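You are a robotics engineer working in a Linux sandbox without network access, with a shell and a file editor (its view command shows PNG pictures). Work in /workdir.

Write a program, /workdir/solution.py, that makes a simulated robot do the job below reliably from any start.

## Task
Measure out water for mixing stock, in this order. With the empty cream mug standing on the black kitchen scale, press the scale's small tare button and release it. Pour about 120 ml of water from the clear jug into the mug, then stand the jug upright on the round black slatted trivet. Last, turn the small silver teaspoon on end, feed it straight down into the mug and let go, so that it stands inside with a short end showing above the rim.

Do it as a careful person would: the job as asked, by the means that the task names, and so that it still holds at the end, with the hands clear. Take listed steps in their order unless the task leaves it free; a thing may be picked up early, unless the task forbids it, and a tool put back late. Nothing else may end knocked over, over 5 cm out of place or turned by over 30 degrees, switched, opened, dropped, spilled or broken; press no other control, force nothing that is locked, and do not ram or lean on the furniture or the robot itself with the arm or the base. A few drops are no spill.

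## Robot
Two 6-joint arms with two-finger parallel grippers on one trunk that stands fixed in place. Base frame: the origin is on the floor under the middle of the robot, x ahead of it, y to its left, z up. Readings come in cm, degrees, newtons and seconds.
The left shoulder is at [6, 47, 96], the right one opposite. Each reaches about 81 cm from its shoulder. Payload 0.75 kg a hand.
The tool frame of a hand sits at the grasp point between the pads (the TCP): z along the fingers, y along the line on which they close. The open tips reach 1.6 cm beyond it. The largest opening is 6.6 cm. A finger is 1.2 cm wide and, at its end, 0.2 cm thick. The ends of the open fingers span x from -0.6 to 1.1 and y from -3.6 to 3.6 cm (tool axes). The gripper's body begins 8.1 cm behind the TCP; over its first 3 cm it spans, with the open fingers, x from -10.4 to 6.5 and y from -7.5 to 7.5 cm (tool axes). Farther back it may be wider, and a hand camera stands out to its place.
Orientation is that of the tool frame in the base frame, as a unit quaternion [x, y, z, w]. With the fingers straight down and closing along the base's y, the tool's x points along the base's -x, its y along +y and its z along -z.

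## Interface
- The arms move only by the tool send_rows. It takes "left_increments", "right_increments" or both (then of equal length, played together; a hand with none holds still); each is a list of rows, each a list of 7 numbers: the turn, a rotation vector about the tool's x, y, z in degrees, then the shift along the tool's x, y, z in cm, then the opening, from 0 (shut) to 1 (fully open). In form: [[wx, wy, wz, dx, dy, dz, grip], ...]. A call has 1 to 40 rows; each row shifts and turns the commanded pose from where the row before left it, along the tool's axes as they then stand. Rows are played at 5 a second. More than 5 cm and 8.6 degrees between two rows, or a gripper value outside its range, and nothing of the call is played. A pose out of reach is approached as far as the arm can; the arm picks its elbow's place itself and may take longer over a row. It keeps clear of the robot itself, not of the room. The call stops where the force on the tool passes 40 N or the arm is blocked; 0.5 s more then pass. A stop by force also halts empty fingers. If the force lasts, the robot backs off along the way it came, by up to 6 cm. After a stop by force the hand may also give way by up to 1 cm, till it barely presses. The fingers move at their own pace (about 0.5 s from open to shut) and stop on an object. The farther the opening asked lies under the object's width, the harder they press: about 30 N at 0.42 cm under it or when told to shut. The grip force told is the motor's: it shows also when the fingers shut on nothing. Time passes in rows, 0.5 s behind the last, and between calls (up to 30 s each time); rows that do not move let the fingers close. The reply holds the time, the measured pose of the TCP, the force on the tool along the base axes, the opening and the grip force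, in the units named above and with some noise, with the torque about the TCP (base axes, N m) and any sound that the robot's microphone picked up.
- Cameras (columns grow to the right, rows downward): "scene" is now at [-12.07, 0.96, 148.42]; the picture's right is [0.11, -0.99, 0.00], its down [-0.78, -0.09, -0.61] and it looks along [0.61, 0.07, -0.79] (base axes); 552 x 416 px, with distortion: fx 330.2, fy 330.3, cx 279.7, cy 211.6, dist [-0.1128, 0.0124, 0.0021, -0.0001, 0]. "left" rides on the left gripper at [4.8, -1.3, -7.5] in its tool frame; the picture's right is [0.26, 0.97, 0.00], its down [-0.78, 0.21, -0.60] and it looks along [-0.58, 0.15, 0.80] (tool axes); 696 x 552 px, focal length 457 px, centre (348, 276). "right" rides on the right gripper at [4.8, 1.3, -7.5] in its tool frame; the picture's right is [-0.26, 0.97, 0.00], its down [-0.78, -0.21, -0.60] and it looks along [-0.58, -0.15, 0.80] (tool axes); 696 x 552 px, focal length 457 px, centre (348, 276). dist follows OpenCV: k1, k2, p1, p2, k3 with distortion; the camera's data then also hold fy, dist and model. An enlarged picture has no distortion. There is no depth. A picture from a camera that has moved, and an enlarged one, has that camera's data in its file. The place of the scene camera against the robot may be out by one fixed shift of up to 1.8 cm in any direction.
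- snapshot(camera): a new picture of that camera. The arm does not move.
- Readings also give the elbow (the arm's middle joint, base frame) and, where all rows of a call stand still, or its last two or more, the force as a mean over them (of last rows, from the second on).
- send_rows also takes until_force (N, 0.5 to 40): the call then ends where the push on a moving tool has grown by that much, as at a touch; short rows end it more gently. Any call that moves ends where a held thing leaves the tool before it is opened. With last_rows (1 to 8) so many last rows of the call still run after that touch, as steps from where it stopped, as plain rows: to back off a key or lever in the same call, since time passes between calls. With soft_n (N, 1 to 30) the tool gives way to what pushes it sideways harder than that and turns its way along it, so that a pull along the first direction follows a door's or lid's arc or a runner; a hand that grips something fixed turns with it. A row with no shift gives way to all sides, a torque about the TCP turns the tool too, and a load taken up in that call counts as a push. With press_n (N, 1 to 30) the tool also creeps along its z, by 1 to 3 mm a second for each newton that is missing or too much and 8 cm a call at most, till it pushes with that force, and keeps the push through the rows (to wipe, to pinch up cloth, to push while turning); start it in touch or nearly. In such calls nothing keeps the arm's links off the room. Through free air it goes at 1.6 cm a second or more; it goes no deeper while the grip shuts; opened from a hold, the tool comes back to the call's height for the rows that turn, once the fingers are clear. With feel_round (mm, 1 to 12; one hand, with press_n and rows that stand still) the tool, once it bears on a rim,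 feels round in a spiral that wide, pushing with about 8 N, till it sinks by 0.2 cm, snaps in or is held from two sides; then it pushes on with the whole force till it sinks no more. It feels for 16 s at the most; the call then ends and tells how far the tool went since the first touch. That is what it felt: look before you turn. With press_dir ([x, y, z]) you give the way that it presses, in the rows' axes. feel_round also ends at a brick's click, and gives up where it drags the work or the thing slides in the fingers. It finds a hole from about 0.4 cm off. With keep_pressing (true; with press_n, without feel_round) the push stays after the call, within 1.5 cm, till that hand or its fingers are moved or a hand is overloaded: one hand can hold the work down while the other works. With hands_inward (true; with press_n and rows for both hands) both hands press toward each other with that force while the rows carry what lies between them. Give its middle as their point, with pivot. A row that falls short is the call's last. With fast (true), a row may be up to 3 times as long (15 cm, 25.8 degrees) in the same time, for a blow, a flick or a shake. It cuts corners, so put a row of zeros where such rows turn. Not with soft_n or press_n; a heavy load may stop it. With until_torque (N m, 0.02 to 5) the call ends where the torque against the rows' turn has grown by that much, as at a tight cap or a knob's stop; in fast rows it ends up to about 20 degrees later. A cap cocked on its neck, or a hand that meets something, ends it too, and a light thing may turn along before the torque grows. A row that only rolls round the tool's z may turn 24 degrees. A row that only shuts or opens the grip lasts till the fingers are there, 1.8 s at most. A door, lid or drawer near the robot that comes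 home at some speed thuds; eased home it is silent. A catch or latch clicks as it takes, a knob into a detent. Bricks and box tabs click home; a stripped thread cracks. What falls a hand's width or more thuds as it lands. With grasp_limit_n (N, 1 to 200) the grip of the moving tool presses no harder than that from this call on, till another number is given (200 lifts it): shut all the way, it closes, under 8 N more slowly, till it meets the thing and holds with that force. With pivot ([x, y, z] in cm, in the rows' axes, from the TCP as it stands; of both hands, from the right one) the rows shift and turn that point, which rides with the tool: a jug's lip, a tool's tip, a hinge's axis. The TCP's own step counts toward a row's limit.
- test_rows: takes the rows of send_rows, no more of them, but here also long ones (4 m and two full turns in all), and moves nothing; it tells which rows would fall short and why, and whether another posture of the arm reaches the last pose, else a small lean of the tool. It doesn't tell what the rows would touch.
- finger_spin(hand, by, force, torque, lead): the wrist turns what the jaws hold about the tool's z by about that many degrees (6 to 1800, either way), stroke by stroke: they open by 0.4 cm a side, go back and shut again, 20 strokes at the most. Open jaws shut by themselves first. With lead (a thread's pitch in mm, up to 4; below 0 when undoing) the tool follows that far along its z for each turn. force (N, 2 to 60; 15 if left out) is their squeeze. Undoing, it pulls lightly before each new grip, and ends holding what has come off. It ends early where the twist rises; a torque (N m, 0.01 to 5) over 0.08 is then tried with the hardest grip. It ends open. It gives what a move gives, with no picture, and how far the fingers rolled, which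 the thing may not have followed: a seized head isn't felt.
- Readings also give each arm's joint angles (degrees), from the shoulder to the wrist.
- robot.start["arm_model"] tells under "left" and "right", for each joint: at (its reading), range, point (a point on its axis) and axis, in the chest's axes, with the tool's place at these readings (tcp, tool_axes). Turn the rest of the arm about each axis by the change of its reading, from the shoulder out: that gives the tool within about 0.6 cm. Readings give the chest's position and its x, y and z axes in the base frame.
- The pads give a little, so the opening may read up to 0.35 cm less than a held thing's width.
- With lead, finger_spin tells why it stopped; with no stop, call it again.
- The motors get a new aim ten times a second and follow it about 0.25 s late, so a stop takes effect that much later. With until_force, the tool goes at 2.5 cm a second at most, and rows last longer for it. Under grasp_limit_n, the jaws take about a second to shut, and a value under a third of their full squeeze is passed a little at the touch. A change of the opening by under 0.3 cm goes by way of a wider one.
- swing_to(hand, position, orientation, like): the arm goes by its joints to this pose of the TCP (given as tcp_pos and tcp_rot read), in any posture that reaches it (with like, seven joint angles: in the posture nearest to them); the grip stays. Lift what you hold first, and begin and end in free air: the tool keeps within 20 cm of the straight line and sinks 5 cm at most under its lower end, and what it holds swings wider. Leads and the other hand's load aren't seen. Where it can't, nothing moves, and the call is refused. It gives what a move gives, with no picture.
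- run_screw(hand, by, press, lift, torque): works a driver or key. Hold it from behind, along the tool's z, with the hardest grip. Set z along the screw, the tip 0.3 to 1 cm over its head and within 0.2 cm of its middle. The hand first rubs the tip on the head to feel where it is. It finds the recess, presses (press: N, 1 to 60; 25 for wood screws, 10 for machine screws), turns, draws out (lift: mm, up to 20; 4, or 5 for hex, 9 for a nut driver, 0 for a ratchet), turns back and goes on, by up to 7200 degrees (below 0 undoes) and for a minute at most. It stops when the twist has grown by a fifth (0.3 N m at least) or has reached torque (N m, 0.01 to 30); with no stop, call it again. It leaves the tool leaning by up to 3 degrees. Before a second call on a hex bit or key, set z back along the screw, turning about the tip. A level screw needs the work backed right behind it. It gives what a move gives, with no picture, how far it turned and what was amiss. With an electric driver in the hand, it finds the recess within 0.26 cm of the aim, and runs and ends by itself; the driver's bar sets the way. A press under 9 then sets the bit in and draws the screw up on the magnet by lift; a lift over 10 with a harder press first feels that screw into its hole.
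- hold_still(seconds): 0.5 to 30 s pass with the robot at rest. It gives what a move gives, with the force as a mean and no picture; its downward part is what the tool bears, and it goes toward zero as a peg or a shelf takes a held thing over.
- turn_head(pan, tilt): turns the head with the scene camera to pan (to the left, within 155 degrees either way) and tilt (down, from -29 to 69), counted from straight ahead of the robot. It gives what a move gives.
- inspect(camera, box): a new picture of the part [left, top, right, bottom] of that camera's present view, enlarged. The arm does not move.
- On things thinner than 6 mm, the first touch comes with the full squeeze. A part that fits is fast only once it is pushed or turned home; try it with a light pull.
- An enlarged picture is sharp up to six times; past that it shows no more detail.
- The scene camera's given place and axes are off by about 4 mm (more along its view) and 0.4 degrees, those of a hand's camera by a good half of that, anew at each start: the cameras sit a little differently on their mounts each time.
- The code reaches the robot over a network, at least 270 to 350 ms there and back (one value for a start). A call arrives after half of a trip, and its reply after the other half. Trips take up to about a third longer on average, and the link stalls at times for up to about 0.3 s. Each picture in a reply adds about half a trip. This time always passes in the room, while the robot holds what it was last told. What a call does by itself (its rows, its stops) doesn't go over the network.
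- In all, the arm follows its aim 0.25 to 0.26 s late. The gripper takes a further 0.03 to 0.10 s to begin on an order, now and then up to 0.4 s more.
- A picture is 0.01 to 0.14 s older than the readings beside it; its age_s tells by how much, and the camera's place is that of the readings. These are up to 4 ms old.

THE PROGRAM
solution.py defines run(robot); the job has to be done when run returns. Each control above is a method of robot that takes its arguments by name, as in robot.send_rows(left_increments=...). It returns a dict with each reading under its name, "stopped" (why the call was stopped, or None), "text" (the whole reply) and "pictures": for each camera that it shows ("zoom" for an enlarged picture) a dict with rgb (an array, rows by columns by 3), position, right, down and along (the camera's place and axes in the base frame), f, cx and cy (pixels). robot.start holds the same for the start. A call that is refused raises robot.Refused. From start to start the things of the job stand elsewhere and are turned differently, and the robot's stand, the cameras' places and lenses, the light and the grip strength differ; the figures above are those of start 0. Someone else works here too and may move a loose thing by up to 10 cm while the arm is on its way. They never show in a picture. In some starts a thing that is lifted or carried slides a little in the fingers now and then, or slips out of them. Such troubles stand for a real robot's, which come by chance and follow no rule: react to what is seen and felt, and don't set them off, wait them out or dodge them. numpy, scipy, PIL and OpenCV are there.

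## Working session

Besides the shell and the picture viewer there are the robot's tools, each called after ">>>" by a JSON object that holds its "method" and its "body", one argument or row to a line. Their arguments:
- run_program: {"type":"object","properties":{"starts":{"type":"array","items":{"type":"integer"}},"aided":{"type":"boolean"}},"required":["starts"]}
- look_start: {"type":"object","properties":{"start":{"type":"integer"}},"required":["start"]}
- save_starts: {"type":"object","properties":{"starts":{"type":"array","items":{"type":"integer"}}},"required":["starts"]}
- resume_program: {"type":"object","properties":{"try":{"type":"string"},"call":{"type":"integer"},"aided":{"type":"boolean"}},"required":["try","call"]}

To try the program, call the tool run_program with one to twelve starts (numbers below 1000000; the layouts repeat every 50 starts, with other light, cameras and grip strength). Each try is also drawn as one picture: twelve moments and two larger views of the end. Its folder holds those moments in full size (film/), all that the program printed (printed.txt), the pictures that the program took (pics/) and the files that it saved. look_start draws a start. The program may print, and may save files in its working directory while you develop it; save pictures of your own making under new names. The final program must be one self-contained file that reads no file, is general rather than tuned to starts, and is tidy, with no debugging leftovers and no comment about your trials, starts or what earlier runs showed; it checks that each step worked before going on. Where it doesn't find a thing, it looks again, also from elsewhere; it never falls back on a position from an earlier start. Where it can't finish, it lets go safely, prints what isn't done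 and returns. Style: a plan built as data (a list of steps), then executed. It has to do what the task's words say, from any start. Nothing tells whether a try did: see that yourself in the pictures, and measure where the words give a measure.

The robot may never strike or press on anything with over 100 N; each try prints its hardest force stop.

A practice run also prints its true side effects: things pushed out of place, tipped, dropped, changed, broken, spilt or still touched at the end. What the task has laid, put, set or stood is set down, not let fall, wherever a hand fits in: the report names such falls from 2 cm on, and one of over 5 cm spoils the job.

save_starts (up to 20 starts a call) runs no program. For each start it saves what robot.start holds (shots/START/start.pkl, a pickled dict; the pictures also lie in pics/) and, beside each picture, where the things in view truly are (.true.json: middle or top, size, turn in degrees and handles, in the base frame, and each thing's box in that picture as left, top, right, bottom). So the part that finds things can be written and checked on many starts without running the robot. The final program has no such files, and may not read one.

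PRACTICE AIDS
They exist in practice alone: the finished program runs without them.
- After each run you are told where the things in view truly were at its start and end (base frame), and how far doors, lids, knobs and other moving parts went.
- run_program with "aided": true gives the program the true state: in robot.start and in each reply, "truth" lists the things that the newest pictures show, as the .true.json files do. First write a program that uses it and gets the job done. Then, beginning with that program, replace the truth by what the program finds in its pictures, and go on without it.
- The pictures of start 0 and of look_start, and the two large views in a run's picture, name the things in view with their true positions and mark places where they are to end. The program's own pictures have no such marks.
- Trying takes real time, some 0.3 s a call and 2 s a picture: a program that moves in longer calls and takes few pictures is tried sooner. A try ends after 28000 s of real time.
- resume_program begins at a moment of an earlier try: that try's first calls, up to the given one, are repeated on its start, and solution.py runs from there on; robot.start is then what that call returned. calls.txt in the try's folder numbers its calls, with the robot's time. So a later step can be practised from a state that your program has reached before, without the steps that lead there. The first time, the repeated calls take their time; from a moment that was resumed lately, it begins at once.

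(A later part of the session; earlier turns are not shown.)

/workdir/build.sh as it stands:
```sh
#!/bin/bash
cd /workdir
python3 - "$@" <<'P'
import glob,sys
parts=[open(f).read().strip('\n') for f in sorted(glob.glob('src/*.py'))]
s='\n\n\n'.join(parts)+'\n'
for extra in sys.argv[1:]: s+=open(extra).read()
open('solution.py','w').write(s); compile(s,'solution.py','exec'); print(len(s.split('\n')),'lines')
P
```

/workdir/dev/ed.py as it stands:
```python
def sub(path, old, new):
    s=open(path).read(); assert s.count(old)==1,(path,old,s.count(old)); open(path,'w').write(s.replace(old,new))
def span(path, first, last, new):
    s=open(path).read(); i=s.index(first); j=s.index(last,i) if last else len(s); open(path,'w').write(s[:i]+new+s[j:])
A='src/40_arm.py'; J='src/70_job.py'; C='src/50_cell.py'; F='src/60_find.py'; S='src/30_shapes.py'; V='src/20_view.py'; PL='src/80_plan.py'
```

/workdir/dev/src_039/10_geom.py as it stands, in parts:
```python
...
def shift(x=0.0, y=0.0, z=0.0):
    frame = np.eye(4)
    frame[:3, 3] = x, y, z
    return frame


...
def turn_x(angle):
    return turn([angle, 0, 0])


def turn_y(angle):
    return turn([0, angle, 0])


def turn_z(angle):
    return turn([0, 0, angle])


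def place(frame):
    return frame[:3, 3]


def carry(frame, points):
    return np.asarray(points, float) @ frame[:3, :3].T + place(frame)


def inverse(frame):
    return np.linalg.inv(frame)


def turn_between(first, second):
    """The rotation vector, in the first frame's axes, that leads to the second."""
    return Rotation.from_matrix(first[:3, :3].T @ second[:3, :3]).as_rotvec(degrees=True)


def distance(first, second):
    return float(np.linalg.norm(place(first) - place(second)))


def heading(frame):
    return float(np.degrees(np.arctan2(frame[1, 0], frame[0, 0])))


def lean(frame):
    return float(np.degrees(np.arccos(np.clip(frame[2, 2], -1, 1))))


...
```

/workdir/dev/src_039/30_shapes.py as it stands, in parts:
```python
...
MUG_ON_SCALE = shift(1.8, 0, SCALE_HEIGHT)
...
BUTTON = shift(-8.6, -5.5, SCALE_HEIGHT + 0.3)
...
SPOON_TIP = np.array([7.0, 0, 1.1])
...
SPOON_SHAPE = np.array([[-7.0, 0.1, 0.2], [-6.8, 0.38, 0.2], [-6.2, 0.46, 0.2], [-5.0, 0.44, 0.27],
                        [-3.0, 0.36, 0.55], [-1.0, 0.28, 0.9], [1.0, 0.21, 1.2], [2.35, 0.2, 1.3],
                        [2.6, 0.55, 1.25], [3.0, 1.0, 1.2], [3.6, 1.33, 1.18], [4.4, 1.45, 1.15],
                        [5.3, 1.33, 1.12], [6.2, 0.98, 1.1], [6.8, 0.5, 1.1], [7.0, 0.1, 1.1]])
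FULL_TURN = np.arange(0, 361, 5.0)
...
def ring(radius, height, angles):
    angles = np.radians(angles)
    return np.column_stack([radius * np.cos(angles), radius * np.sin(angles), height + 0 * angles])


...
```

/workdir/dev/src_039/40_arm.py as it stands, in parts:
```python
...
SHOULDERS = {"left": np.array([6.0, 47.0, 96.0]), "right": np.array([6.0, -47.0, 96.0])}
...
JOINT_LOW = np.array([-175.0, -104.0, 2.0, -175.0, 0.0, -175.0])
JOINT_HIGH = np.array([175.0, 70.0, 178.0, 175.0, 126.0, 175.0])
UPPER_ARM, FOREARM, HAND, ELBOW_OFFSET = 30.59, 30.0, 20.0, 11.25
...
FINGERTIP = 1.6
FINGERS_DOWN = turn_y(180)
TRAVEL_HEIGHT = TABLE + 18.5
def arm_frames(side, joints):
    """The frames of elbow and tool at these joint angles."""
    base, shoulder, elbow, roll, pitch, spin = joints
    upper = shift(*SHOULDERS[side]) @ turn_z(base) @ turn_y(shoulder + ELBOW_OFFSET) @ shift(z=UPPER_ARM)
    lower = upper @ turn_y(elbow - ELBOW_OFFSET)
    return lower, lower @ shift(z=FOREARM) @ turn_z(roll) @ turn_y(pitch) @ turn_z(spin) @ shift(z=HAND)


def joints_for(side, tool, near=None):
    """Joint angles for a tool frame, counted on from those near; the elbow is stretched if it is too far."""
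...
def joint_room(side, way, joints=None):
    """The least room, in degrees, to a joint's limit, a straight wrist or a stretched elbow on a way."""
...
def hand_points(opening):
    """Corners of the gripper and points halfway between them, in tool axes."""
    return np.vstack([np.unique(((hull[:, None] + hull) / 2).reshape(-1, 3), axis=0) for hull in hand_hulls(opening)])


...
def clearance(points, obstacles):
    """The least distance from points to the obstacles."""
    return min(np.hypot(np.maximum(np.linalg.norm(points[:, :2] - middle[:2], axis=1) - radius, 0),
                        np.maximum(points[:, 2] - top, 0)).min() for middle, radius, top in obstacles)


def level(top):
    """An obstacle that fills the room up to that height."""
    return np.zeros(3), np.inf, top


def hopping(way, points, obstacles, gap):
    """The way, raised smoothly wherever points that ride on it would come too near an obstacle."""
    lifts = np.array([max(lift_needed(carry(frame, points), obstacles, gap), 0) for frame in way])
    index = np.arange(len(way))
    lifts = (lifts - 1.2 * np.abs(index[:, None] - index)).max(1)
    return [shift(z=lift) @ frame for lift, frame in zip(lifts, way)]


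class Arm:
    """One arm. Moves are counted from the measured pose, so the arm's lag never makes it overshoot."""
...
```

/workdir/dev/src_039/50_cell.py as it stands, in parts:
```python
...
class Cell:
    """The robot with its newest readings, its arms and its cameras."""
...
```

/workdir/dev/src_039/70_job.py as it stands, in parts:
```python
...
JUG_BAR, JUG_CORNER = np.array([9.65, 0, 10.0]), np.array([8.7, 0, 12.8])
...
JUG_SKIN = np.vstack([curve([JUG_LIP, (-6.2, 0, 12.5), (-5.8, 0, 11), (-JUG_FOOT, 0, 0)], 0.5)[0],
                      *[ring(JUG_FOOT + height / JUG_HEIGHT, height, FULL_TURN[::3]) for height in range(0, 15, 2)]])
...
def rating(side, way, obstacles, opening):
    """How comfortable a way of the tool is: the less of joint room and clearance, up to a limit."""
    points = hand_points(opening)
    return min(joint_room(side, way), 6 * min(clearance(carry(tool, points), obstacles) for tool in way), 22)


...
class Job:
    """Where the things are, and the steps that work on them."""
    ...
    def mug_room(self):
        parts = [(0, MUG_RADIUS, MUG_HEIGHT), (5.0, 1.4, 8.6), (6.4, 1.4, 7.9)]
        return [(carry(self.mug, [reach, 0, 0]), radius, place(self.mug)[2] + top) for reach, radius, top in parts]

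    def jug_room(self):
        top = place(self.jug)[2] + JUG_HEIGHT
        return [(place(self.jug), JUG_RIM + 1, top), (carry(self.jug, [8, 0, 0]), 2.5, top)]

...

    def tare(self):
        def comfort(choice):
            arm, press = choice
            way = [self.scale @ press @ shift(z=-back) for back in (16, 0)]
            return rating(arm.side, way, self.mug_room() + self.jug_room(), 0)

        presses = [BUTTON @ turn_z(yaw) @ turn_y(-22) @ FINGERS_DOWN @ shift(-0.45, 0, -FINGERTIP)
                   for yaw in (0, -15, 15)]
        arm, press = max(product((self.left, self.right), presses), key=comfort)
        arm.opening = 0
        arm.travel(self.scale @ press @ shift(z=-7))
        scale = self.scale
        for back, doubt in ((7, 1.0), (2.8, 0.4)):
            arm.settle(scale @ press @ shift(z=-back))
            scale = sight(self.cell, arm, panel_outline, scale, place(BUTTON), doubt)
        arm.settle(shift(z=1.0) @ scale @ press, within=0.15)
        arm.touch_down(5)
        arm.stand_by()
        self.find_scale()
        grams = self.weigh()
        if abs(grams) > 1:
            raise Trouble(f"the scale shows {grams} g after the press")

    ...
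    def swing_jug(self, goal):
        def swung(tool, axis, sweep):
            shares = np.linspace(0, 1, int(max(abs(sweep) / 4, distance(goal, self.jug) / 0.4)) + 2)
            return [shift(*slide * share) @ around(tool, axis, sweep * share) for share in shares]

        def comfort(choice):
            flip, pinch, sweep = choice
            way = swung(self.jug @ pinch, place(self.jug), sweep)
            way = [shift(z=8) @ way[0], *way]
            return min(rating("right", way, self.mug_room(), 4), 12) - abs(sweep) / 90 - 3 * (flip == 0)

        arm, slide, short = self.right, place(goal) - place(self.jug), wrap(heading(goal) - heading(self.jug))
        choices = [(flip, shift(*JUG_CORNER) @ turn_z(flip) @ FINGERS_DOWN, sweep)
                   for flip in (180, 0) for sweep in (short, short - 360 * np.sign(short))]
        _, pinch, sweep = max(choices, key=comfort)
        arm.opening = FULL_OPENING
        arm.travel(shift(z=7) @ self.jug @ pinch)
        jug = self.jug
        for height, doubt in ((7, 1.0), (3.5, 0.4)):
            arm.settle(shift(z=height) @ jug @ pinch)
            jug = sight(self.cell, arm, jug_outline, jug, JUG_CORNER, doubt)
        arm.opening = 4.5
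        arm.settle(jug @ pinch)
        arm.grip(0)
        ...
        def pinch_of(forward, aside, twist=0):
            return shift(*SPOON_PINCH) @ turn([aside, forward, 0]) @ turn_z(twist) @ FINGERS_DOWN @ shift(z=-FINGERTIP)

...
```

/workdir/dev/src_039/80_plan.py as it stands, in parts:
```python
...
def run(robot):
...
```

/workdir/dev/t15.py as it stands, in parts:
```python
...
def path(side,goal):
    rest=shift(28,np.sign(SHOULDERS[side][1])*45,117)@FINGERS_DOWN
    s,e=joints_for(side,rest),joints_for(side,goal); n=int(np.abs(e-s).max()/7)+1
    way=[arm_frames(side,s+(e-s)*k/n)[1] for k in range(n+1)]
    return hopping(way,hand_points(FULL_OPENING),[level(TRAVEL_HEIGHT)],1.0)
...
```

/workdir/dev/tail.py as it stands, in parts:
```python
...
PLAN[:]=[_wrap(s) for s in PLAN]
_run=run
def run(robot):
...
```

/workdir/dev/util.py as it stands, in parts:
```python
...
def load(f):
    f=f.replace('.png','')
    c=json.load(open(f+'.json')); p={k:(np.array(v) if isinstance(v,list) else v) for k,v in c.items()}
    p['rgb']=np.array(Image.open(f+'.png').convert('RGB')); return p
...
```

```bash
cd /workdir; cat > dev/dry.py <<'P'
"""kinematic dry run of the whole plan with perfect perception"""
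import glob,json,sys,io,contextlib,numpy as np
exec('\n'.join(open(f).read() for f in sorted(glob.glob('src/*.py'))))
np.set_printoptions(precision=1,suppress=True,linewidth=200)
def layout(n):
    T={}
    for f in glob.glob(f'shots/{n}/pics/*.true.json'):
        t=json.load(open(f)); t=t if isinstance(t,list) else t.get('things',t)
        T.update({x['name']:x for x in t if 'centre' in x})
    g=lambda k,dy=0:shift(*T[k]['centre'][:2],85)@turn_z(T[k]['yaw']+dy)
    return dict(scale=g('kitchen scale',90),jug=g('water jug')@shift(-1.65),trivet=g('trivet'),teaspoon=g('teaspoon'))
class W: pass
def setup(L):
    W.t=dict(L); W.t['mug']=L['scale']@MUG_ON_SCALE@turn_z(-90); W.held={}; W.g=0; W.rec={}; W.step=''; W.inmug=False
def rec(key,v):
    k=(W.step,key); W.rec[k]=min(W.rec.get(k,99),v)
def cyl():
    m,j=W.t['mug'],W.t['jug']
    return dict(mug=[(carry(m,[r,0,0]),q,place(m)[2]+t) for r,q,t in[(0,3.9,9.5),(5,1.4,8.6),(6.4,1.4,7.9)]],
                jug=[(place(j),6,place(j)[2]+14.5),(carry(j,[8,0,0]),2.3,place(j)[2]+14)])
def ainit(s,cell,side):
    s.cell,s.side=cell,side; s._t=shift(28,np.sign(SHOULDERS[side][1])*45,117)@FINGERS_DOWN; s._j=joints_for(side,s._t); s._w=s.opening=6.6
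Arm.__init__=ainit
Arm.tool=property(lambda s:s._t); Arm.joints=property(lambda s:s._j); Arm.width=property(lambda s:s._w)
def play(s,way,**o):
    if s.opening<0.1 and s.side not in W.held and 'grasp_limit_n' in o:
        k='jug' if s.side=='right' else 'teaspoon'
        W.held[s.side]=(k,inverse(s._t)@W.t[k]); s._w=0.8 if k=='teaspoon' else 2 if s._t[2,2]<-0.9 else 0.5
    elif s.opening>0.1 or s.side not in W.held:
        s._w=s.opening
        if W.held.pop(s.side,None) and W.step.startswith('stand the tea'): W.inmug=True
    pts=hand_points(s._w)
    for f in way:
        j=joints_for(s.side,f,s._j)
        reach=UPPER_ARM+FOREARM-np.linalg.norm(carry(f,[0,0,-HAND])-SHOULDERS[s.side])
        lim=min((j-JOINT_LOW).min(),(JOINT_HIGH-j).min())
        rec('reach',reach); rec('limit',lim); rec('jump',-np.abs(j-s._j).max())
        if reach<-0.5 or lim<-1: return None
        s._t,s._j=f,j
        if s.side in W.held: k,r=W.held[s.side]; W.t[k]=f@r
        c=cyl(); P=carry(f,pts)
        el=place(arm_frames(s.side,j)[0]); wr=carry(f,[0,0,-HAND]); link=el+np.linspace(0,1,12)[:,None]*(wr-el)
        rec('mug',min(clearance(P,c['mug']),clearance(link,c['mug'])-3.5))
        if s.side=='left' or W.step.startswith('tare'): rec('jug',min(clearance(P,c['jug']),clearance(link,c['jug'])-3.5))
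        rec('table',min(P[(P-place(f))@f[:3,2]<-3][:,2].min(),link[:,2].min()-3.5)-85)
        if W.held.get('right'):
            S=carry(W.t['jug'],JUG_SKIN); rec('jug-mug',clearance(S,c['mug']))
            W.g=max(W.g,int((lean(W.t['jug'])-55)*14))
Arm.play=play
Arm.unfold=lambda s,g:(rec('unfold',-1),setattr(s,'_t',g),setattr(s,'_j',joints_for(s.side,g)))
def cinit(s,robot): s.left,s.right=Arm(s,'left'),Arm(s,'right'); s.eye_too_high=0
Cell.__init__=cinit; Cell.call=lambda s,*a,**k:None; Cell.zoom=lambda *a:None
find=lambda cell,thing,*l:W.t[thing.name].copy()
confirm=lambda cell,thing,g:W.t[thing.name].copy()
sight=lambda cell,arm,o,g,p,d:g
fallen_spoon_guesses=lambda *a:[]
def weigh(s):
    if W.inmug: return W.g+24
    if 'left' in W.held:
        tip=carry(W.t['teaspoon'],SPOON_TIP)
        if tip[2]<place(W.t['mug'])[2]+0.8 and np.linalg.norm(tip[:2]-place(W.t['mug'])[:2])<3: return W.g+200
    return W.g
Job.weigh=weigh; Job.see_jug_in_hand=lambda s:None; Job.see_spoon_in_hand=lambda s,d:None
_at=attempt
def attempt(job,step):
    W.step=step.title; return _at(job,step)
def dry(L):
    setup(L); o=io.StringIO()
    with contextlib.redirect_stdout(o): run(None)
    return o.getvalue().strip().split('\n'),W.rec
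LIM=dict(reach=0.8,limit=5,jump=-25,mug=1.5,jug=1.5,table=1.5,unfold=0); LIM['jug-mug']=1.5
def moved(n,seed):
    L=layout(n); r=np.random.default_rng(seed*100+n)
    if seed==0: return L,''
    s=place(L['scale'])
    for _ in range(1000):
        k=['jug','teaspoon','trivet'][seed%3]; a=r.uniform(0,6.283); d=r.uniform(4,10)
        f=shift(d*np.cos(a),d*np.sin(a))@L[k]@turn_z(r.uniform(-25,25)); M=dict(L); M[k]=f
        p={'jug':np.vstack([carry(f,ring(6,0,FULL_TURN)),carry(f,[[10,0,0]])]),'teaspoon':carry(f,SPOON_SHAPE),'trivet':carry(f,ring(9,0,FULL_TURN))}[k]
        if ((abs(p[:,0]-s[0])<12)&(abs(p[:,1]-s[1])<10.5)).any() or p[:,0].min()<s[0]-17 or p[:,1].min()<s[1]-42: continue
        if k!='teaspoon' and distance(M['jug'],M['trivet'])<16.5: continue
        if k=='teaspoon' and p[:,0].max()>s[0]+12: continue
        return M,f"{k} to {place(f)[:2]} yaw {heading(f):.0f}"
    return L,'none'
def one(a):
    L,d=moved(*a); out,R=dry(L)
    bad={f"{k[0][:14]}:{k[1]}":round(float(v),1) for k,v in R.items() if v<LIM[k[1]]}
    return a,d,out,bad
if __name__=='__main__':
    from multiprocessing import Pool
    jobs=[(n,s) for s in range(int(sys.argv[1]),int(sys.argv[2])) for n in range(50)]; nb=nf=0
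    for a,d,out,bad in Pool().imap(one,jobs):
        fail=not out[-1].startswith('Done'); nf+=fail; nb+=bool(bad)
        if bad or len(out)>1: print(a,d,'FAIL' if fail else '',out[0][:70] if len(out)>1 else '',bad,flush=True)
    print(len(jobs),'runs',nf,'failed',nb,'tight')
P
nproc; time OMP_NUM_THREADS=1 python3 dev/dry.py 0 1
```

```text
2
(2, 0)  FAIL Could not stand the teaspoon in the mug: the teaspoon does not reach t {'turn the teasp:mug': 0.6, 'stand the teas:mug': 0.0, 'stand the teas:table': 0.6, 'put the teaspo:limit': -3.8, 'put the teaspo:mug': 0.6}
(5, 0)  FAIL Could not stand the teaspoon in the mug: the teaspoon does not reach t {'turn the teasp:mug': 0.6, 'stand the teas:mug': 0.0, 'stand the teas:table': 0.6, 'put the teaspo:limit': 0.2, 'put the teaspo:mug': 0.6, 'clear the hand:limit': 0.2}
(12, 0)    {'stand the teas:mug': 1.1}
(14, 0)  FAIL Could not stand the teaspoon in the mug: the teaspoon does not reach t {'turn the teasp:mug': 0.6, 'stand the teas:mug': 0.0, 'stand the teas:table': 0.6, 'put the teaspo:limit': -1.7, 'put the teaspo:mug': 0.6, 'clear the hand:limit': 3.2}
(19, 0)    {'stand the teas:mug': 1.1}
(21, 0)    {'stand the teas:mug': 1.1}
(22, 0)    {'stand the teas:mug': 1.1}
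(30, 0)  FAIL Could not stand the teaspoon in the mug: the teaspoon does not reach t {'turn the teasp:mug': 0.6, 'stand the teas:mug': 0.0, 'stand the teas:table': 0.6, 'put the teaspo:limit': 0.7, 'put the teaspo:mug': 0.6, 'clear the hand:limit': 0.7}
(41, 0)  FAIL Could not tare the scale: the left arm did not get there: out of reach {'tare the scale:reach': -0.6, 'clear the hand:reach': -0.4}
(43, 0)    {'stand the teas:mug': 1.1}
50 runs 5 failed 10 tight
real	0m17.086s
user	0m33.035s
sys	0m0.140s
```

```bash
cd /workdir; sed -i "s/Job.see_spoon_in_hand=lambda s,d:None/Job.see_spoon_in_hand=lambda s,d:W.held.update(left=('teaspoon',s.spoon_in_hand))/" dev/dry.py; time OMP_NUM_THREADS=1 python3 dev/dry.py 0 10 | grep -v "{'stand the teas:mug': 1\.[0-9]}" | cut -c1-250
```

```text
(41, 0)  FAIL Could not tare the scale: the left arm did not get there: out of reach {'tare the scale:reach': -0.6, 'clear the hand:reach': -0.4}
(41, 1) teaspoon to [34. 24.] yaw 59 FAIL Could not tare the scale: the left arm did not get there: out of reach {'tare the scale:reach': -0.6, 'clear the hand:reach': -0.4}
(14, 2) trivet to [67.9  3.3] yaw -124   {'stand the jug :reach': 0.7}
(41, 2) trivet to [ 61.7 -21.3] yaw 176 FAIL Could not tare the scale: the left arm did not get there: out of reach {'tare the scale:reach': -0.6, 'clear the hand:reach': -0.4}
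(10, 3) jug to [ 21.6 -18.1] yaw -80   {'tare the scale:jug': 1.5}
(25, 3) jug to [ 30.3 -19.5] yaw 101   {'tare the scale:jug': 1.4}
(26, 3) jug to [ 44.5 -20.8] yaw -24   {"turn the jug's:reach": 0.8}
(30, 3) jug to [ 44.6 -10.4] yaw 95 FAIL Could not turn the jug's handle towards the hand: the right arm did no {"turn the jug's:reach": -1.1, 'clear the hand:reach': 0.0}
(41, 4) teaspoon to [33.  24.4] yaw 57 FAIL Could not tare the scale: the left arm did not get there: out of reach {'tare the scale:reach': -0.6, 'clear the hand:reach': -0.4}
(41, 5) trivet to [ 60.  -33.6] yaw 153 FAIL Could not tare the scale: the left arm did not get there: out of reach {'tare the scale:reach': -0.6, 'clear the hand:reach': -0.4}
(36, 6) jug to [ 28.3 -16.1] yaw -32   {'tare the scale:jug': 1.4}
(37, 6) jug to [ 46.5 -19.1] yaw 92   {"turn the jug's:reach": -0.8}
(44, 6) jug to [25.  -4.9] yaw 123   {'tare the scale:jug': 0.0}
(41, 7) teaspoon to [32.8 24. ] yaw 50 FAIL Could not tare the scale: the left arm did not get there: out of reach {'tare the scale:reach': -0.6, 'clear the hand:reach': -0.4}
(41, 8) trivet to [ 55.6 -26. ] yaw 167 FAIL Could not tare the scale: the left arm did not get there: out of reach {'tare the scale:reach': -0.6, 'clear the hand:reach': -0.4}
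(15, 9) jug to [34.5 -9.4] yaw 126   {'tare the scale:jug': 1.2}
(30, 9) jug to [ 48.8 -18.1] yaw 121   {"turn the jug's:reach": -0.3}
(34, 9) jug to [ 42.3 -16.4] yaw 95   {"turn the jug's:reach": -0.4}
500 runs 8 failed 18 tight
real	2m55.449s
user	5m46.585s
sys	0m0.197s
```

```bash
cd /workdir; cat > dev/t16.py <<'P'
import sys,pickle; sys.path.insert(0,'dev')
import dry as D, numpy as np
def goals(n):
    G=[]; tr=D.Arm.travel
    def t(s,goal,*a,**k):
        if goal[2,3]<116: G.append((D.W.step[:12],s.side,goal))
        return tr(s,goal,*a,**k)
    D.Arm.travel=t; out,R=D.dry(D.layout(n)); D.Arm.travel=tr
    G.append(('end','',D.W.t['jug']))
    return G,R
if __name__=='__main__':
    from multiprocessing import Pool
    res=Pool().map(goals,range(50)); pickle.dump(res,open(sys.argv[1],'wb'))
    if len(sys.argv)>2:
        old=pickle.load(open(sys.argv[2],'rb'))
        for n,((G,R),(G0,R0)) in enumerate(zip(res,old)):
            ch=[f"{a[0]} {b[1]}->{a[1]} {D.turn_between(b[2],a[2])} {D.distance(a[2],b[2]):.1f}" for a,b in zip(G,G0) if not np.allclose(a[2],b[2],atol=1e-3)]
            k=lambda R:[round(float(R.get(('tare the scale',x),99)),1) for x in('reach','limit','mug','jug')]
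            if ch or len(G)!=len(G0): print(n,len(G0),len(G),ch,k(R0),k(R))
        keys=sorted({k for G,R in res for k in R})
        for k in keys:
            if k[1]!='jump': print(k,round(min(R.get(k,99) for G,R in res),1),end='; ')
P
OMP_NUM_THREADS=1 python3 dev/t16.py /tmp/g0.pkl
python3 - <<'P'
exec(open('dev/ed.py').read())
sub(J,'''    """How comfortable a way of the tool is: the less of joint room and clearance, up to a limit."""
    points = hand_points(opening)
    return min(joint_room(side, way), 6 * min(clearance(carry(tool, points), obstacles) for tool in way), 22)
''','''    """How comfortable a way of the tool is, begun from above: the less of joint room and clearance, up to a limit."""
    points = hand_points(opening)
    above = hopping(way[:1], points, [level(TRAVEL_HEIGHT)], 1.0)
    gap = min(clearance(carry(tool, points), obstacles) for tool in way)
    return min(joint_room(side, way), 3 * joint_room(side, above), 6 * gap, 22)
''')
span(J,'''    def tare(self):''','''        arm.opening = 0
''','''    def tare(self):
        def press_of(yaw, aside):
            return BUTTON @ turn_x(aside) @ turn_z(yaw) @ turn_y(-22) @ FINGERS_DOWN @ shift(-0.45, 0, -FINGERTIP)

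        def comfort(choice):
            arm, *angles = choice
            way = [self.scale @ press_of(*angles) @ shift(z=-back) for back in (7, 0, 16)]
            return rating(arm.side, way, self.mug_room() + self.jug_room(), 0) - np.abs(angles) @ [0.05, 0.5]

        arm, *angles = max(product((self.left, self.right), (0, -15, 15, -30, 30), (0, -8, 8, -16, 16)), key=comfort)
        press = press_of(*angles)
        arm.opening = 0
''')
P
sed -n '/def tare/,/arm.travel/p' src/70_job.py; OMP_NUM_THREADS=1 python3 dev/t16.py /tmp/g1.pkl /tmp/g0.pkl
```

```text
    def tare(self):
        def press_of(yaw, aside):
            return BUTTON @ turn_x(aside) @ turn_z(yaw) @ turn_y(-22) @ FINGERS_DOWN @ shift(-0.45, 0, -FINGERTIP)

        def comfort(choice):
            arm, *angles = choice
            way = [self.scale @ press_of(*angles) @ shift(z=-back) for back in (7, 0, 16)]
            return rating(arm.side, way, self.mug_room() + self.jug_room(), 0) - np.abs(angles) @ [0.05, 0.5]

        arm, *angles = max(product((self.left, self.right), (0, -15, 15, -30, 30), (0, -8, 8, -16, 16)), key=comfort)
        press = press_of(*angles)
        arm.opening = 0
        arm.opening = 0
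        arm.travel(self.scale @ press @ shift(z=-7))
4 6 6 ['tare the sca left->right [ -5.6  -0.  -13.9] 0.7'] [1.9, 14.1, 5.6, 4.7] [4.6, 14.5, 5.9, 3.4]
21 5 5 ['tare the sca right->right [ 5.6 -0.  13.9] 0.7'] [5.6, 14.1, 5.9, 8.5] [3.7, 14.5, 5.9, 8.6]
22 6 6 ['tare the sca left->right [ -5.6  -0.  -13.9] 0.7'] [3.8, 14.5, 5.6, 6.1] [7.4, 14.5, 5.9, 5.8]
25 6 6 ['tare the sca left->right [ -5.6  -0.  -13.9] 0.7'] [3.5, 14.5, 5.6, 5.0] [7.2, 14.5, 5.9, 5.9]
28 6 6 ['tare the sca right->right [ -5.6  -0.  -13.9] 0.7'] [6.3, 14.5, 5.6, 5.7] [8.5, 14.5, 5.9, 4.6]
29 5 5 ['tare the sca left->left [12.5 -3.1 11.1] 1.8'] [4.1, 14.5, 5.6, 2.1] [9.2, 14.5, 3.7, 5.1]
33 6 6 ['tare the sca left->left [ 7.2 -2.1 -2.9] 1.1'] [4.4, 14.5, 5.6, 3.5] [7.5, 14.5, 5.3, 4.6]
38 6 6 ['tare the sca left->left [ 5.6  0.  13.9] 0.7'] [7.3, 14.1, 5.6, 3.7] [8.8, 14.1, 3.8, 5.1]
41 6 5 ['tare the sca left->left [14.3 -4.1 -5.8] 2.3', 'lift the jug left->right [ -4.5 -50.   -4.2] 25.8', 'pick up the  left->left [-13.2  19.3 -68.1] 21.2', 'turn the tea left->left [  69.    71.6 -102.2] 30.1', 'end left-> [ 109.7 -119.8  -21.3] 39.6'] [-0.6, 9.2, 11.2, 14.3] [5.4, 13.7, 4.8, 4.8]
44 6 6 ['tare the sca left->left [ 5.6  0.  13.9] 0.7'] [12.6, 14.5, 5.6, 3.1] [13.5, 14.5, 3.8, 3.9]
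46 6 6 ['tare the sca left->left [ 5.6  0.  13.9] 0.7'] [10.2, 14.5, 5.6, 2.9] [11.4, 14.1, 3.8, 4.3]
('lift the jug', 'jug-mug') 5.0; ('lift the jug', 'limit') 9.3; ('lift the jug', 'mug') 15.5; ('lift the jug', 'reach') 14.0; ('lift the jug', 'table') 5.6; ('pick up the teaspoon', 'jug') 27.0; ('pick up the teaspoon', 'limit') 8.5; ('pick up the teaspoon', 'mug') 2.3; ('pick up the teaspoon', 'reach') 2.1; ('pick up the teaspoon', 'table') 8.0; ('pour 120 ml into the mug', 'jug-mug') 2.1; ('pour 120 ml into the mug', 'limit') 21.6; ('pour 120 ml into the mug', 'mug') 11.5; ('pour 120 ml into the mug', 'reach') 3.0; ('pour 120 ml into the mug', 'table') 9.5; ('stand the jug on the trivet', 'jug-mug') 5.1; ('stand the jug on the trivet', 'limit') 14.5; ('stand the jug on the trivet', 'mug') 6.9; ('stand the jug on the trivet', 'reach') 6.7; ('stand the jug on the trivet', 'table') 7.2; ('stand the teaspoon in the mug', 'jug') 14.2; ('stand the teaspoon in the mug', 'limit') 14.5; ('stand the teaspoon in the mug', 'mug') 1.5; ('stand the teaspoon in the mug', 'reach') 13.0; ('stand the teaspoon in the mug', 'table') 4.2; ('tare the scale', 'jug') 3.4; ('tare the scale', 'limit') 13.7; ('tare the scale', 'mug') 3.7; ('tare the scale', 'reach') 3.7; ('tare the scale', 'table') 7.3; ("turn the jug's handle towards the hand", 'jug-mug') 5.0; ("turn the jug's handle towards the hand", 'limit') 14.5; ("turn the jug's handle towards the hand", 'mug') 4.3; ("turn the jug's handle towards the hand", 'reach') 0.9; ("turn the jug's handle towards the hand", 'table') 18.0; ('turn the teaspoon on end', 'jug') 27.1; ('turn the teaspoon on end', 'limit') 11.5; ('turn the teaspoon on end', 'mug') 4.2; ('turn the teaspoon on end', 'reach') 3.0; ('turn the teaspoon on end', 'table') 5.9; 
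```

```bash
cd /workdir; python3 - <<'P'
exec(open('dev/ed.py').read())
sub(J,'''        arm.opening = 0
        arm.opening = 0
''','''        arm.opening = 0
''')
sub(J,'''        def comfort(choice):
            flip, pinch, sweep = choice
            way = swung(self.jug @ pinch, place(self.jug), sweep)
            way = [shift(z=8) @ way[0], *way]
            return min(rating("right", way, self.mug_room(), 4), 12) - abs(sweep) / 90 - 3 * (flip == 0)
''','''        def pinch_of(slant, flip):
            return shift(*JUG_CORNER) @ turn_y(slant) @ turn_z(180 + flip) @ FINGERS_DOWN

        def comfort(choice):
            way = swung(self.jug @ pinch_of(*choice[:2]), place(self.jug), choice[2])
            room = rating("right", [shift(z=8) @ way[0], *way], self.mug_room(), 4)
            return min(room, 12) - np.abs(choice) @ [1 / 5, 1 / 60, 1 / 90]
''')
sub(J,'''        choices = [(flip, shift(*JUG_CORNER) @ turn_z(flip) @ FINGERS_DOWN, sweep)
                   for flip in (180, 0) for sweep in (short, short - 360 * np.sign(short))]
        _, pinch, sweep = max(choices, key=comfort)
''','''        *angles, sweep = max(product((0, -18, 18), (0, 180), (short, short - 360 * np.sign(short))), key=comfort)
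        pinch = pinch_of(*angles)
''')
P
OMP_NUM_THREADS=1 python3 dev/t16.py /tmp/g2.pkl /tmp/g1.pkl | cut -c1-200 | grep -v "^("; python3 - <<'P'
import pickle
for f in ('/tmp/g1.pkl','/tmp/g2.pkl'):
    res=pickle.load(open(f,'rb'))
    print(sorted((round(float(R.get(("turn the jug's handle towards the hand",'reach'),99)),1),n) for n,(G,R) in enumerate(res))[:8])
print(sorted((round(float(R.get(("pick up the teaspoon",'reach'),99)),1),n) for n,(G,R) in enumerate(res))[:5])
P
time OMP_NUM_THREADS=1 python3 dev/dry.py 1 16 | grep -v "{'stand the teas:mug': 1\.[0-9]}" | cut -c1-250
```

```text
30 6 6 ['turn the jug right->right [ 0. 18. -0.] 0.0'] [6.1, 14.5, 5.9, 4.0] [6.1, 14.5, 5.9, 4.0]
[(0.9, 30), (3.2, 34), (3.2, 37), (4.8, 11), (5.4, 15), (5.6, 25), (6.2, 46), (6.3, 44)]
[(2.0, 30), (3.2, 34), (3.2, 37), (4.8, 11), (5.4, 15), (5.6, 25), (6.2, 46), (6.3, 44)]
[(2.1, 21), (2.4, 30), (2.8, 43), (2.9, 18), (3.0, 5)]
(30, 1) teaspoon to [42.  28.9] yaw 138   {"turn the jug's:limit": 2.6}
(14, 2) trivet to [67.9  3.3] yaw -124   {'stand the jug :reach': -0.2, 'stand the jug :limit': -0.8}
(30, 2) trivet to [ 73.8 -18.6] yaw 169   {"turn the jug's:limit": 2.6}
(30, 3) jug to [ 44.6 -10.4] yaw 95 FAIL Could not turn the jug's handle towards the hand: the right arm did no {"turn the jug's:reach": -1.1, 'clear the hand:reach': 0.0}
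(37, 3) jug to [ 46.7 -18.3] yaw 118   {"turn the jug's:limit": 0.5}
(30, 4) teaspoon to [44.7 34.9] yaw 169   {"turn the jug's:limit": 2.6}
(30, 5) trivet to [ 63.3 -22.5] yaw 169   {"turn the jug's:limit": 2.6}
(37, 6) jug to [ 46.5 -19.1] yaw 92   {"turn the jug's:limit": 2.7}
(44, 6) jug to [25.  -4.9] yaw 123   {'tare the scale:jug': 0.0, "turn the jug's:limit": 4.4}
(30, 7) teaspoon to [47.1 35.6] yaw 126   {"turn the jug's:limit": 2.6}
(30, 8) trivet to [ 64.3 -15.1] yaw 161   {"turn the jug's:limit": 2.6}
(30, 9) jug to [ 48.8 -18.1] yaw 121   {"turn the jug's:reach": 0.4, "turn the jug's:limit": -1.5}
(30, 10) teaspoon to [46.6 31.7] yaw 164   {"turn the jug's:limit": 2.6}
(14, 11) trivet to [67.1  7.1] yaw -101 FAIL Could not stand the jug on the trivet: the jug does not come over the  {'stand the jug :reach': -1.3, 'stand the jug :limit': 0.2}
(30, 11) trivet to [ 67.6 -12.7] yaw 154   {"turn the jug's:limit": 2.6}
(15, 12) jug to [ 38.4 -12.5] yaw 101   {"turn the jug's:limit": 4.6}
(30, 12) jug to [ 48.6 -10.5] yaw 124 FAIL Could not turn the jug's handle towards the hand: the right arm did no {"turn the jug's:reach": -0.9, "turn the jug's:limit": 4.3, 'clear the hand:reach': 0.0, 'clear the hand:limit': 5.0}
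(30, 13) teaspoon to [42.5 24.9] yaw 170   {"turn the jug's:limit": 2.6}
(30, 14) trivet to [ 72.1 -18.6] yaw 153   {"turn the jug's:limit": 2.6}
(15, 15) jug to [32.3 -4.5] yaw 128   {'tare the scale:jug': 0.0, "turn the jug's:limit": -4.1}
(30, 15) jug to [ 50.3 -16.1] yaw 108 FAIL Could not turn the jug's handle towards the hand: the right arm did no {"turn the jug's:reach": -0.8, 'clear the hand:reach': 0.0}
(34, 15) jug to [ 44.9 -11.1] yaw 80 FAIL Could not turn the jug's handle towards the hand: the right arm did no {"turn the jug's:reach": -0.6, 'clear the hand:reach': 0.1}
750 runs 5 failed 23 tight
real	4m36.965s
user	9m8.423s
sys	0m0.345s
```

```bash
cd /workdir; grep -m3 -A1 "left rows" runs/040_start41/log.txt | cut -c1-200; ls -d runs/*_start{30,80,130,34,84,37,87} 2>/dev/null; for d in $(ls -d runs/*_start{30,80} 2>/dev/null); do echo $d; tail -1 $d/printed.txt; sed -n "/=== turn the jug/,/=== lift/p" $d/log.txt | grep -E "rows|TROUBLE" | cut -c1-170; done; cat dev/moves.py | head -30; python3 dev/moves.py 2>/dev/null | tail -40
```

```text
[ 11  19.8]   left rows 32 pos [31.78, -1.96, 107.91] F [-3.9, 15.2, -4.6] w 0.0 q [68.6, 45.0, 0.0, 17.7, -18.7, 107.6, 48.2]  
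[ 11  19.8] TROUBLE the left arm did not get there: out of reach
[ 12  21.4]   left rows 3 pos [31.91, -2.19, 107.07] F [4.6, -9.8, 5.0] w 3.51 q [68.6, 45.6, 0.0, 18.3, -18.8, 107.1, 48.5]  
[ 13  27.2]   left rows 25 pos [28.07, 45.15, 116.7] F [11.1, -2.0, 8.8] w 3.51 q [3.5, -22.1, 0.0, 91.3, 1.6, 111.2, 4.4]  
[ 13  27.2] === find the things
runs/014_start30
runs/024_start34
runs/024_start37
runs/030_start37
runs/032_start87
runs/014_start30
Done, with 119 g of water in the mug.
[ 29  57.8]   right rows 23 pos [38.87, -6.79, 104.75] F [4.9, 5.7, 6.4] w 6.6 q [51.1, 38.9, 0.0, 33.5, -0.8, 107.9, 113.2]  
[ 30  58.8]   right rows 1 pos [38.82, -6.62, 103.93] F [11.0, 15.3, 8.2] w 6.6 q [51.1, 38.8, 0.0, 35.2, -0.4, 106.7, 113.2]  
[ 31  59.8]   right rows 1 pos [38.92, -6.7, 103.97] F [-2.2, -2.4, -7.2] w 6.6 q [50.6, 38.8, 0.0, 35.1, 0.3, 106.8, 113.2]  
[ 32  60.9]   right rows 1 pos [38.93, -6.85, 104.44] F [-0.1, 1.1, -6.1] w 6.6 q [50.5, 38.9, 0.0, 34.1, 0.4, 107.6, 113.2]  
[ 34  63.4]   right rows 4 pos [38.71, -7.22, 101.4] F [18.7, 23.6, 7.2] w 6.6 q [50.4, 34.4, 0.0, 47.9, 0.4, 97.9, 112.6]  
[ 35  64.4]   right rows 1 pos [38.58, -7.39, 101.3] F [17.7, 23.8, 6.8] w 6.6 q [50.4, 33.4, 0.0, 49.9, 0.4, 96.6, 112.2]  
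[ 37  67.1]   right rows 4 pos [38.59, -7.3, 97.99] F [16.5, 18.2, 3.4] w 4.5 q [50.3, 33.1, 0.0, 56.8, 0.8, 90.2, 112.2]  
[ 38  68.1]   right rows 1 pos [38.54, -7.34, 97.75] F [16.5, 19.3, 3.8] w 4.5 q [50.3, 33.0, 0.0, 57.3, 0.8, 89.8, 111.9]  
[ 39  69.7]   right rows 3 pos [38.52, -7.34, 97.78] F [3.0, 2.2, -0.2] w 2.18 q [50.3, 33.0, 0.0, 57.3, 0.8, 89.8, 111.8]  
[ 40  77.8]   right rows 36 pos [40.18, -23.7, 99.09] F [-12.2, -8.8, -6.6] w 2.16 q [34.3, 10.7, 0.0, 89.5, -0.1, 78.6, -41.2]  
[ 41  80.2]   right rows 3 pos [40.22, -23.71, 99.1] F [-2.1, -2.2, -2.1] w 4.47 q [34.3, 10.8, 0.0, 89.4, -0.2, 78.7, -41.3]  
[ 42  82.6]   right rows 8 pos [40.14, -23.75, 110.29] F [-9.9, -6.6, -9.1] w 4.47 q [34.3, 10.9, 0.0, 67.7, -0.1, 100.3, -42.0]  
[ 43  86.7]   right rows 16 pos [28.43, -45.01, 117.12] F [10.5, 1.8, 9.0] w 4.47 q [4.6, -21.2, 0.0, 89.7, 0.6, 111.8, 4.6]  
import re,sys,glob
for d in sorted(glob.glob(f'runs/{sys.argv[1]}_start*'),key=lambda s:int(s.split('start')[1])):
    last={}; step=''
    for l in open(d+'/log.txt'):
        if '===' in l: step=l.split('===')[1].strip()
        m=re.search(r'\| ([a-z ]+):\[([^\]]+)\] yaw (\S+) tilt (\S+)',l)
        if not m: continue
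        n=m[1]; p=[float(x) for x in m[2].split(',')]
        if n in last and p[2]<last[n][2]+0.15 and p[2]>last[n][2]-0.15 and abs(p[0]-last[n][0])+abs(p[1]-last[n][1])>0.6 and float(m[4])<2:
            print(d[5:],l[:12],step,'|',n,last[n],'->',p,m[3])
        last[n]=p
```

```bash
cd /workdir; python3 - <<'P'
exec(open('dev/ed.py').read())
sub(J,'''            room = rating("right", [shift(z=8) @ way[0], *way], self.mug_room(), 4)
            return min(room, 12) - np.abs(choice) @ [1 / 5, 1 / 60, 1 / 90]
''','''            room = rating("right", [shift(z=8) @ way[0], *way, way[-1] @ shift(z=-11)], self.mug_room(), 4)
            return min(room, 12) - np.abs(choice) @ [0.3, 1 / 60, 1 / 90]
''')
P
OMP_NUM_THREADS=1 python3 dev/t16.py /tmp/g2.pkl /tmp/g1.pkl | cut -c1-200 | grep -v "^("
cat > dev/t17.py <<'P'
import sys; sys.path.insert(0,'dev')
import dry as D
from multiprocessing import Pool
jobs=[(n,s) for s in range(3,int(sys.argv[1]),3) for n in range(50)]; nf=0
for a,d,out,bad in Pool().imap(D.one,jobs):
    fail=not out[-1].startswith('Done'); nf+=fail
    bad={k:v for k,v in bad.items() if not k.startswith(('tare','stand the teas'))}
    if bad or len(out)>1: print(a,d,'FAIL' if fail else '',out[0][:50] if len(out)>1 else '',bad,flush=True)
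print(len(jobs),nf)
P
OMP_NUM_THREADS=1 python3 dev/t17.py 25 | cut -c1-220
```

```text
(26, 3) jug to [ 44.5 -20.8] yaw -24   {"turn the jug's:reach": 0.8}
(30, 3) jug to [ 44.6 -10.4] yaw 95 FAIL Could not turn the jug's handle towards the hand:  {"turn the jug's:reach": -1.1, 'clear the hand:reach': 0.0}
(37, 6) jug to [ 46.5 -19.1] yaw 92   {"turn the jug's:limit": 2.7}
(30, 9) jug to [ 48.8 -18.1] yaw 121   {"turn the jug's:reach": -0.3}
(15, 12) jug to [ 38.4 -12.5] yaw 101   {"turn the jug's:limit": 4.6}
(30, 12) jug to [ 48.6 -10.5] yaw 124 FAIL Could not turn the jug's handle towards the hand:  {"turn the jug's:reach": -0.9, "turn the jug's:limit": 4.3, 'clear the hand:reach': 0.0, 'clear the hand:limit': 5.0}
(15, 15) jug to [32.3 -4.5] yaw 128   {"turn the jug's:limit": -4.1}
(30, 15) jug to [ 50.3 -16.1] yaw 108 FAIL Could not turn the jug's handle towards the hand:  {"turn the jug's:reach": -0.8, 'clear the hand:reach': 0.0}
(34, 15) jug to [ 44.9 -11.1] yaw 80 FAIL Could not turn the jug's handle towards the hand:  {"turn the jug's:reach": -0.6, 'clear the hand:reach': 0.1}
(20, 18) jug to [43.  -8.5] yaw -50   {"turn the jug's:reach": -0.5}
(30, 21) jug to [ 47.  -16.9] yaw 94   {"turn the jug's:reach": 0.1, "turn the jug's:limit": -5.9}
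(15, 24) jug to [28.5 -4.7] yaw 107   {"turn the jug's:limit": 1.5}
(30, 24) jug to [37.1 -7.8] yaw 121   {"turn the jug's:limit": -3.5}
(37, 24) jug to [ 46.2 -18.6] yaw 106   {"turn the jug's:limit": 2.4}
400 4
```

```bash
cd /workdir; ./build.sh dev/tail.py; sed -i 's/product((0, -18, 18), (0, 180)/product((-18,), (0, 180)/; s/^_run=run$/PLAN[:]=[PLAN[0],PLAN[2],PLAN[3]]\n_run=run/' solution.py; grep -n "product((-18,)\|PLAN\[0\]" solution.py
```

```text
1355 lines
955:        *angles, sweep = max(product((-18,), (0, 180), (short, short - 360 * np.sign(short))), key=comfort)
1349:PLAN[:]=[PLAN[0],PLAN[2],PLAN[3]]
```

>>> {"method": "run_program", "body": {
  "starts": [80,87],
  "aided": true
}}

```text
start 80: the program ran to its end; ended at 78 s after 44 calls; force stops 0; side effects: water jug is still touched; picture: runs/042_start80/film.png
truly, at the start (base frame, cm): kitchen scale tare button middle [35.4, 4.9, 86.9], slid to -0.0 (shut 0.0, open 0.2); water jug middle [41.7, -13.3, 92.2], turned 117.0 degrees; mug middle [45.8, 8.6, 91.5], turned -90.0 degrees; trivet middle [66.7, -19.0, 85.9], turned 148.0 degrees; teaspoon middle [46.3, 27.6, 85.7], turned 148.0 degrees; kitchen scale middle [44.0, 10.4, 85.9], turned -90.0 degrees
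truly, at the end (base frame, cm): kitchen scale tare button middle [35.4, 4.9, 86.9], slid to -0.0 (shut 0.0, open 0.2); water jug middle [42.3, -16.8, 93.9], turned -106.0 degrees; mug middle [45.8, 8.6, 91.5], turned -90.0 degrees; trivet middle [66.7, -19.0, 85.9], turned 148.0 degrees; teaspoon middle [46.3, 27.6, 85.7], turned 148.0 degrees; kitchen scale middle [44.0, 10.4, 85.9], turned -90.0 degrees; heat knob middle [58.0, 40.8, 88.2], turned to -0.0 degrees (shut 0.0, open -250.0); packet drawer middle [52.6, 9.5, 73.7], slid to 0.0 (shut 0.0, open 33.0); sponge middle [69.0, -60.0, 92.6]
truly, parts that move: kitchen scale tare button slides from 0 (shut) to 2 (open) mm: -0 at the start, -0 to -0 on the way, -0 at the end; heat knob turns from 0 (shut) to -250 (open) degrees: -0 at the start, -0 to -0 on the way, -0 at the end; packet drawer slides from 0 (shut) to 330 (open) mm: 0 at the start, 0 to 0 on the way, 0 at the end
Done, with None g of water in the mug.

start 87: the program ran to its end; ended at 78 s after 41 calls; force stops 0; side effects: water jug is still touched; picture: runs/042_start87/film.png
truly, at the start (base frame, cm): kitchen scale tare button middle [32.5, -3.5, 86.9], slid to -0.0 (shut 0.0, open 0.2); water jug middle [40.6, -17.7, 92.2], turned 104.0 degrees; mug middle [42.9, 0.2, 91.5], turned -90.0 degrees; trivet middle [65.0, -25.3, 85.9], turned -2.0 degrees; teaspoon middle [38.1, 29.6, 85.7], turned -41.0 degrees; kitchen scale middle [41.1, 2.0, 85.9], turned -90.0 degrees
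truly, at the end (base frame, cm): kitchen scale tare button middle [32.5, -3.5, 86.9], slid to -0.0 (shut 0.0, open 0.2); water jug middle [41.4, -21.0, 94.2], turned -99.0 degrees; mug middle [42.9, 0.2, 91.5], turned -90.0 degrees; trivet middle [65.0, -25.3, 85.9], turned -2.0 degrees; teaspoon middle [38.1, 29.6, 85.7], turned -41.0 degrees; kitchen scale middle [41.1, 2.0, 85.9], turned -90.0 degrees; sponge middle [69.0, -60.0, 92.6]; heat knob middle [58.0, 40.8, 88.2], turned to -0.0 degrees (shut 0.0, open -250.0)
truly, parts that move: kitchen scale tare button slides from 0 (shut) to 2 (open) mm: -0 at the start, -0 to -0 on the way, -0 at the end; heat knob turns from 0 (shut) to -250 (open) degrees: -0 at the start, -0 to -0 on the way, -0 at the end; packet drawer slides from 0 (shut) to 330 (open) mm: 0 at the start, 0 to 0 on the way, 0 at the end
Done, with None g of water in the mug.
```

```bash
cd /workdir; ./build.sh dev/tail.py; cp -r src dev/src_043
```

```text
1355 lines
```

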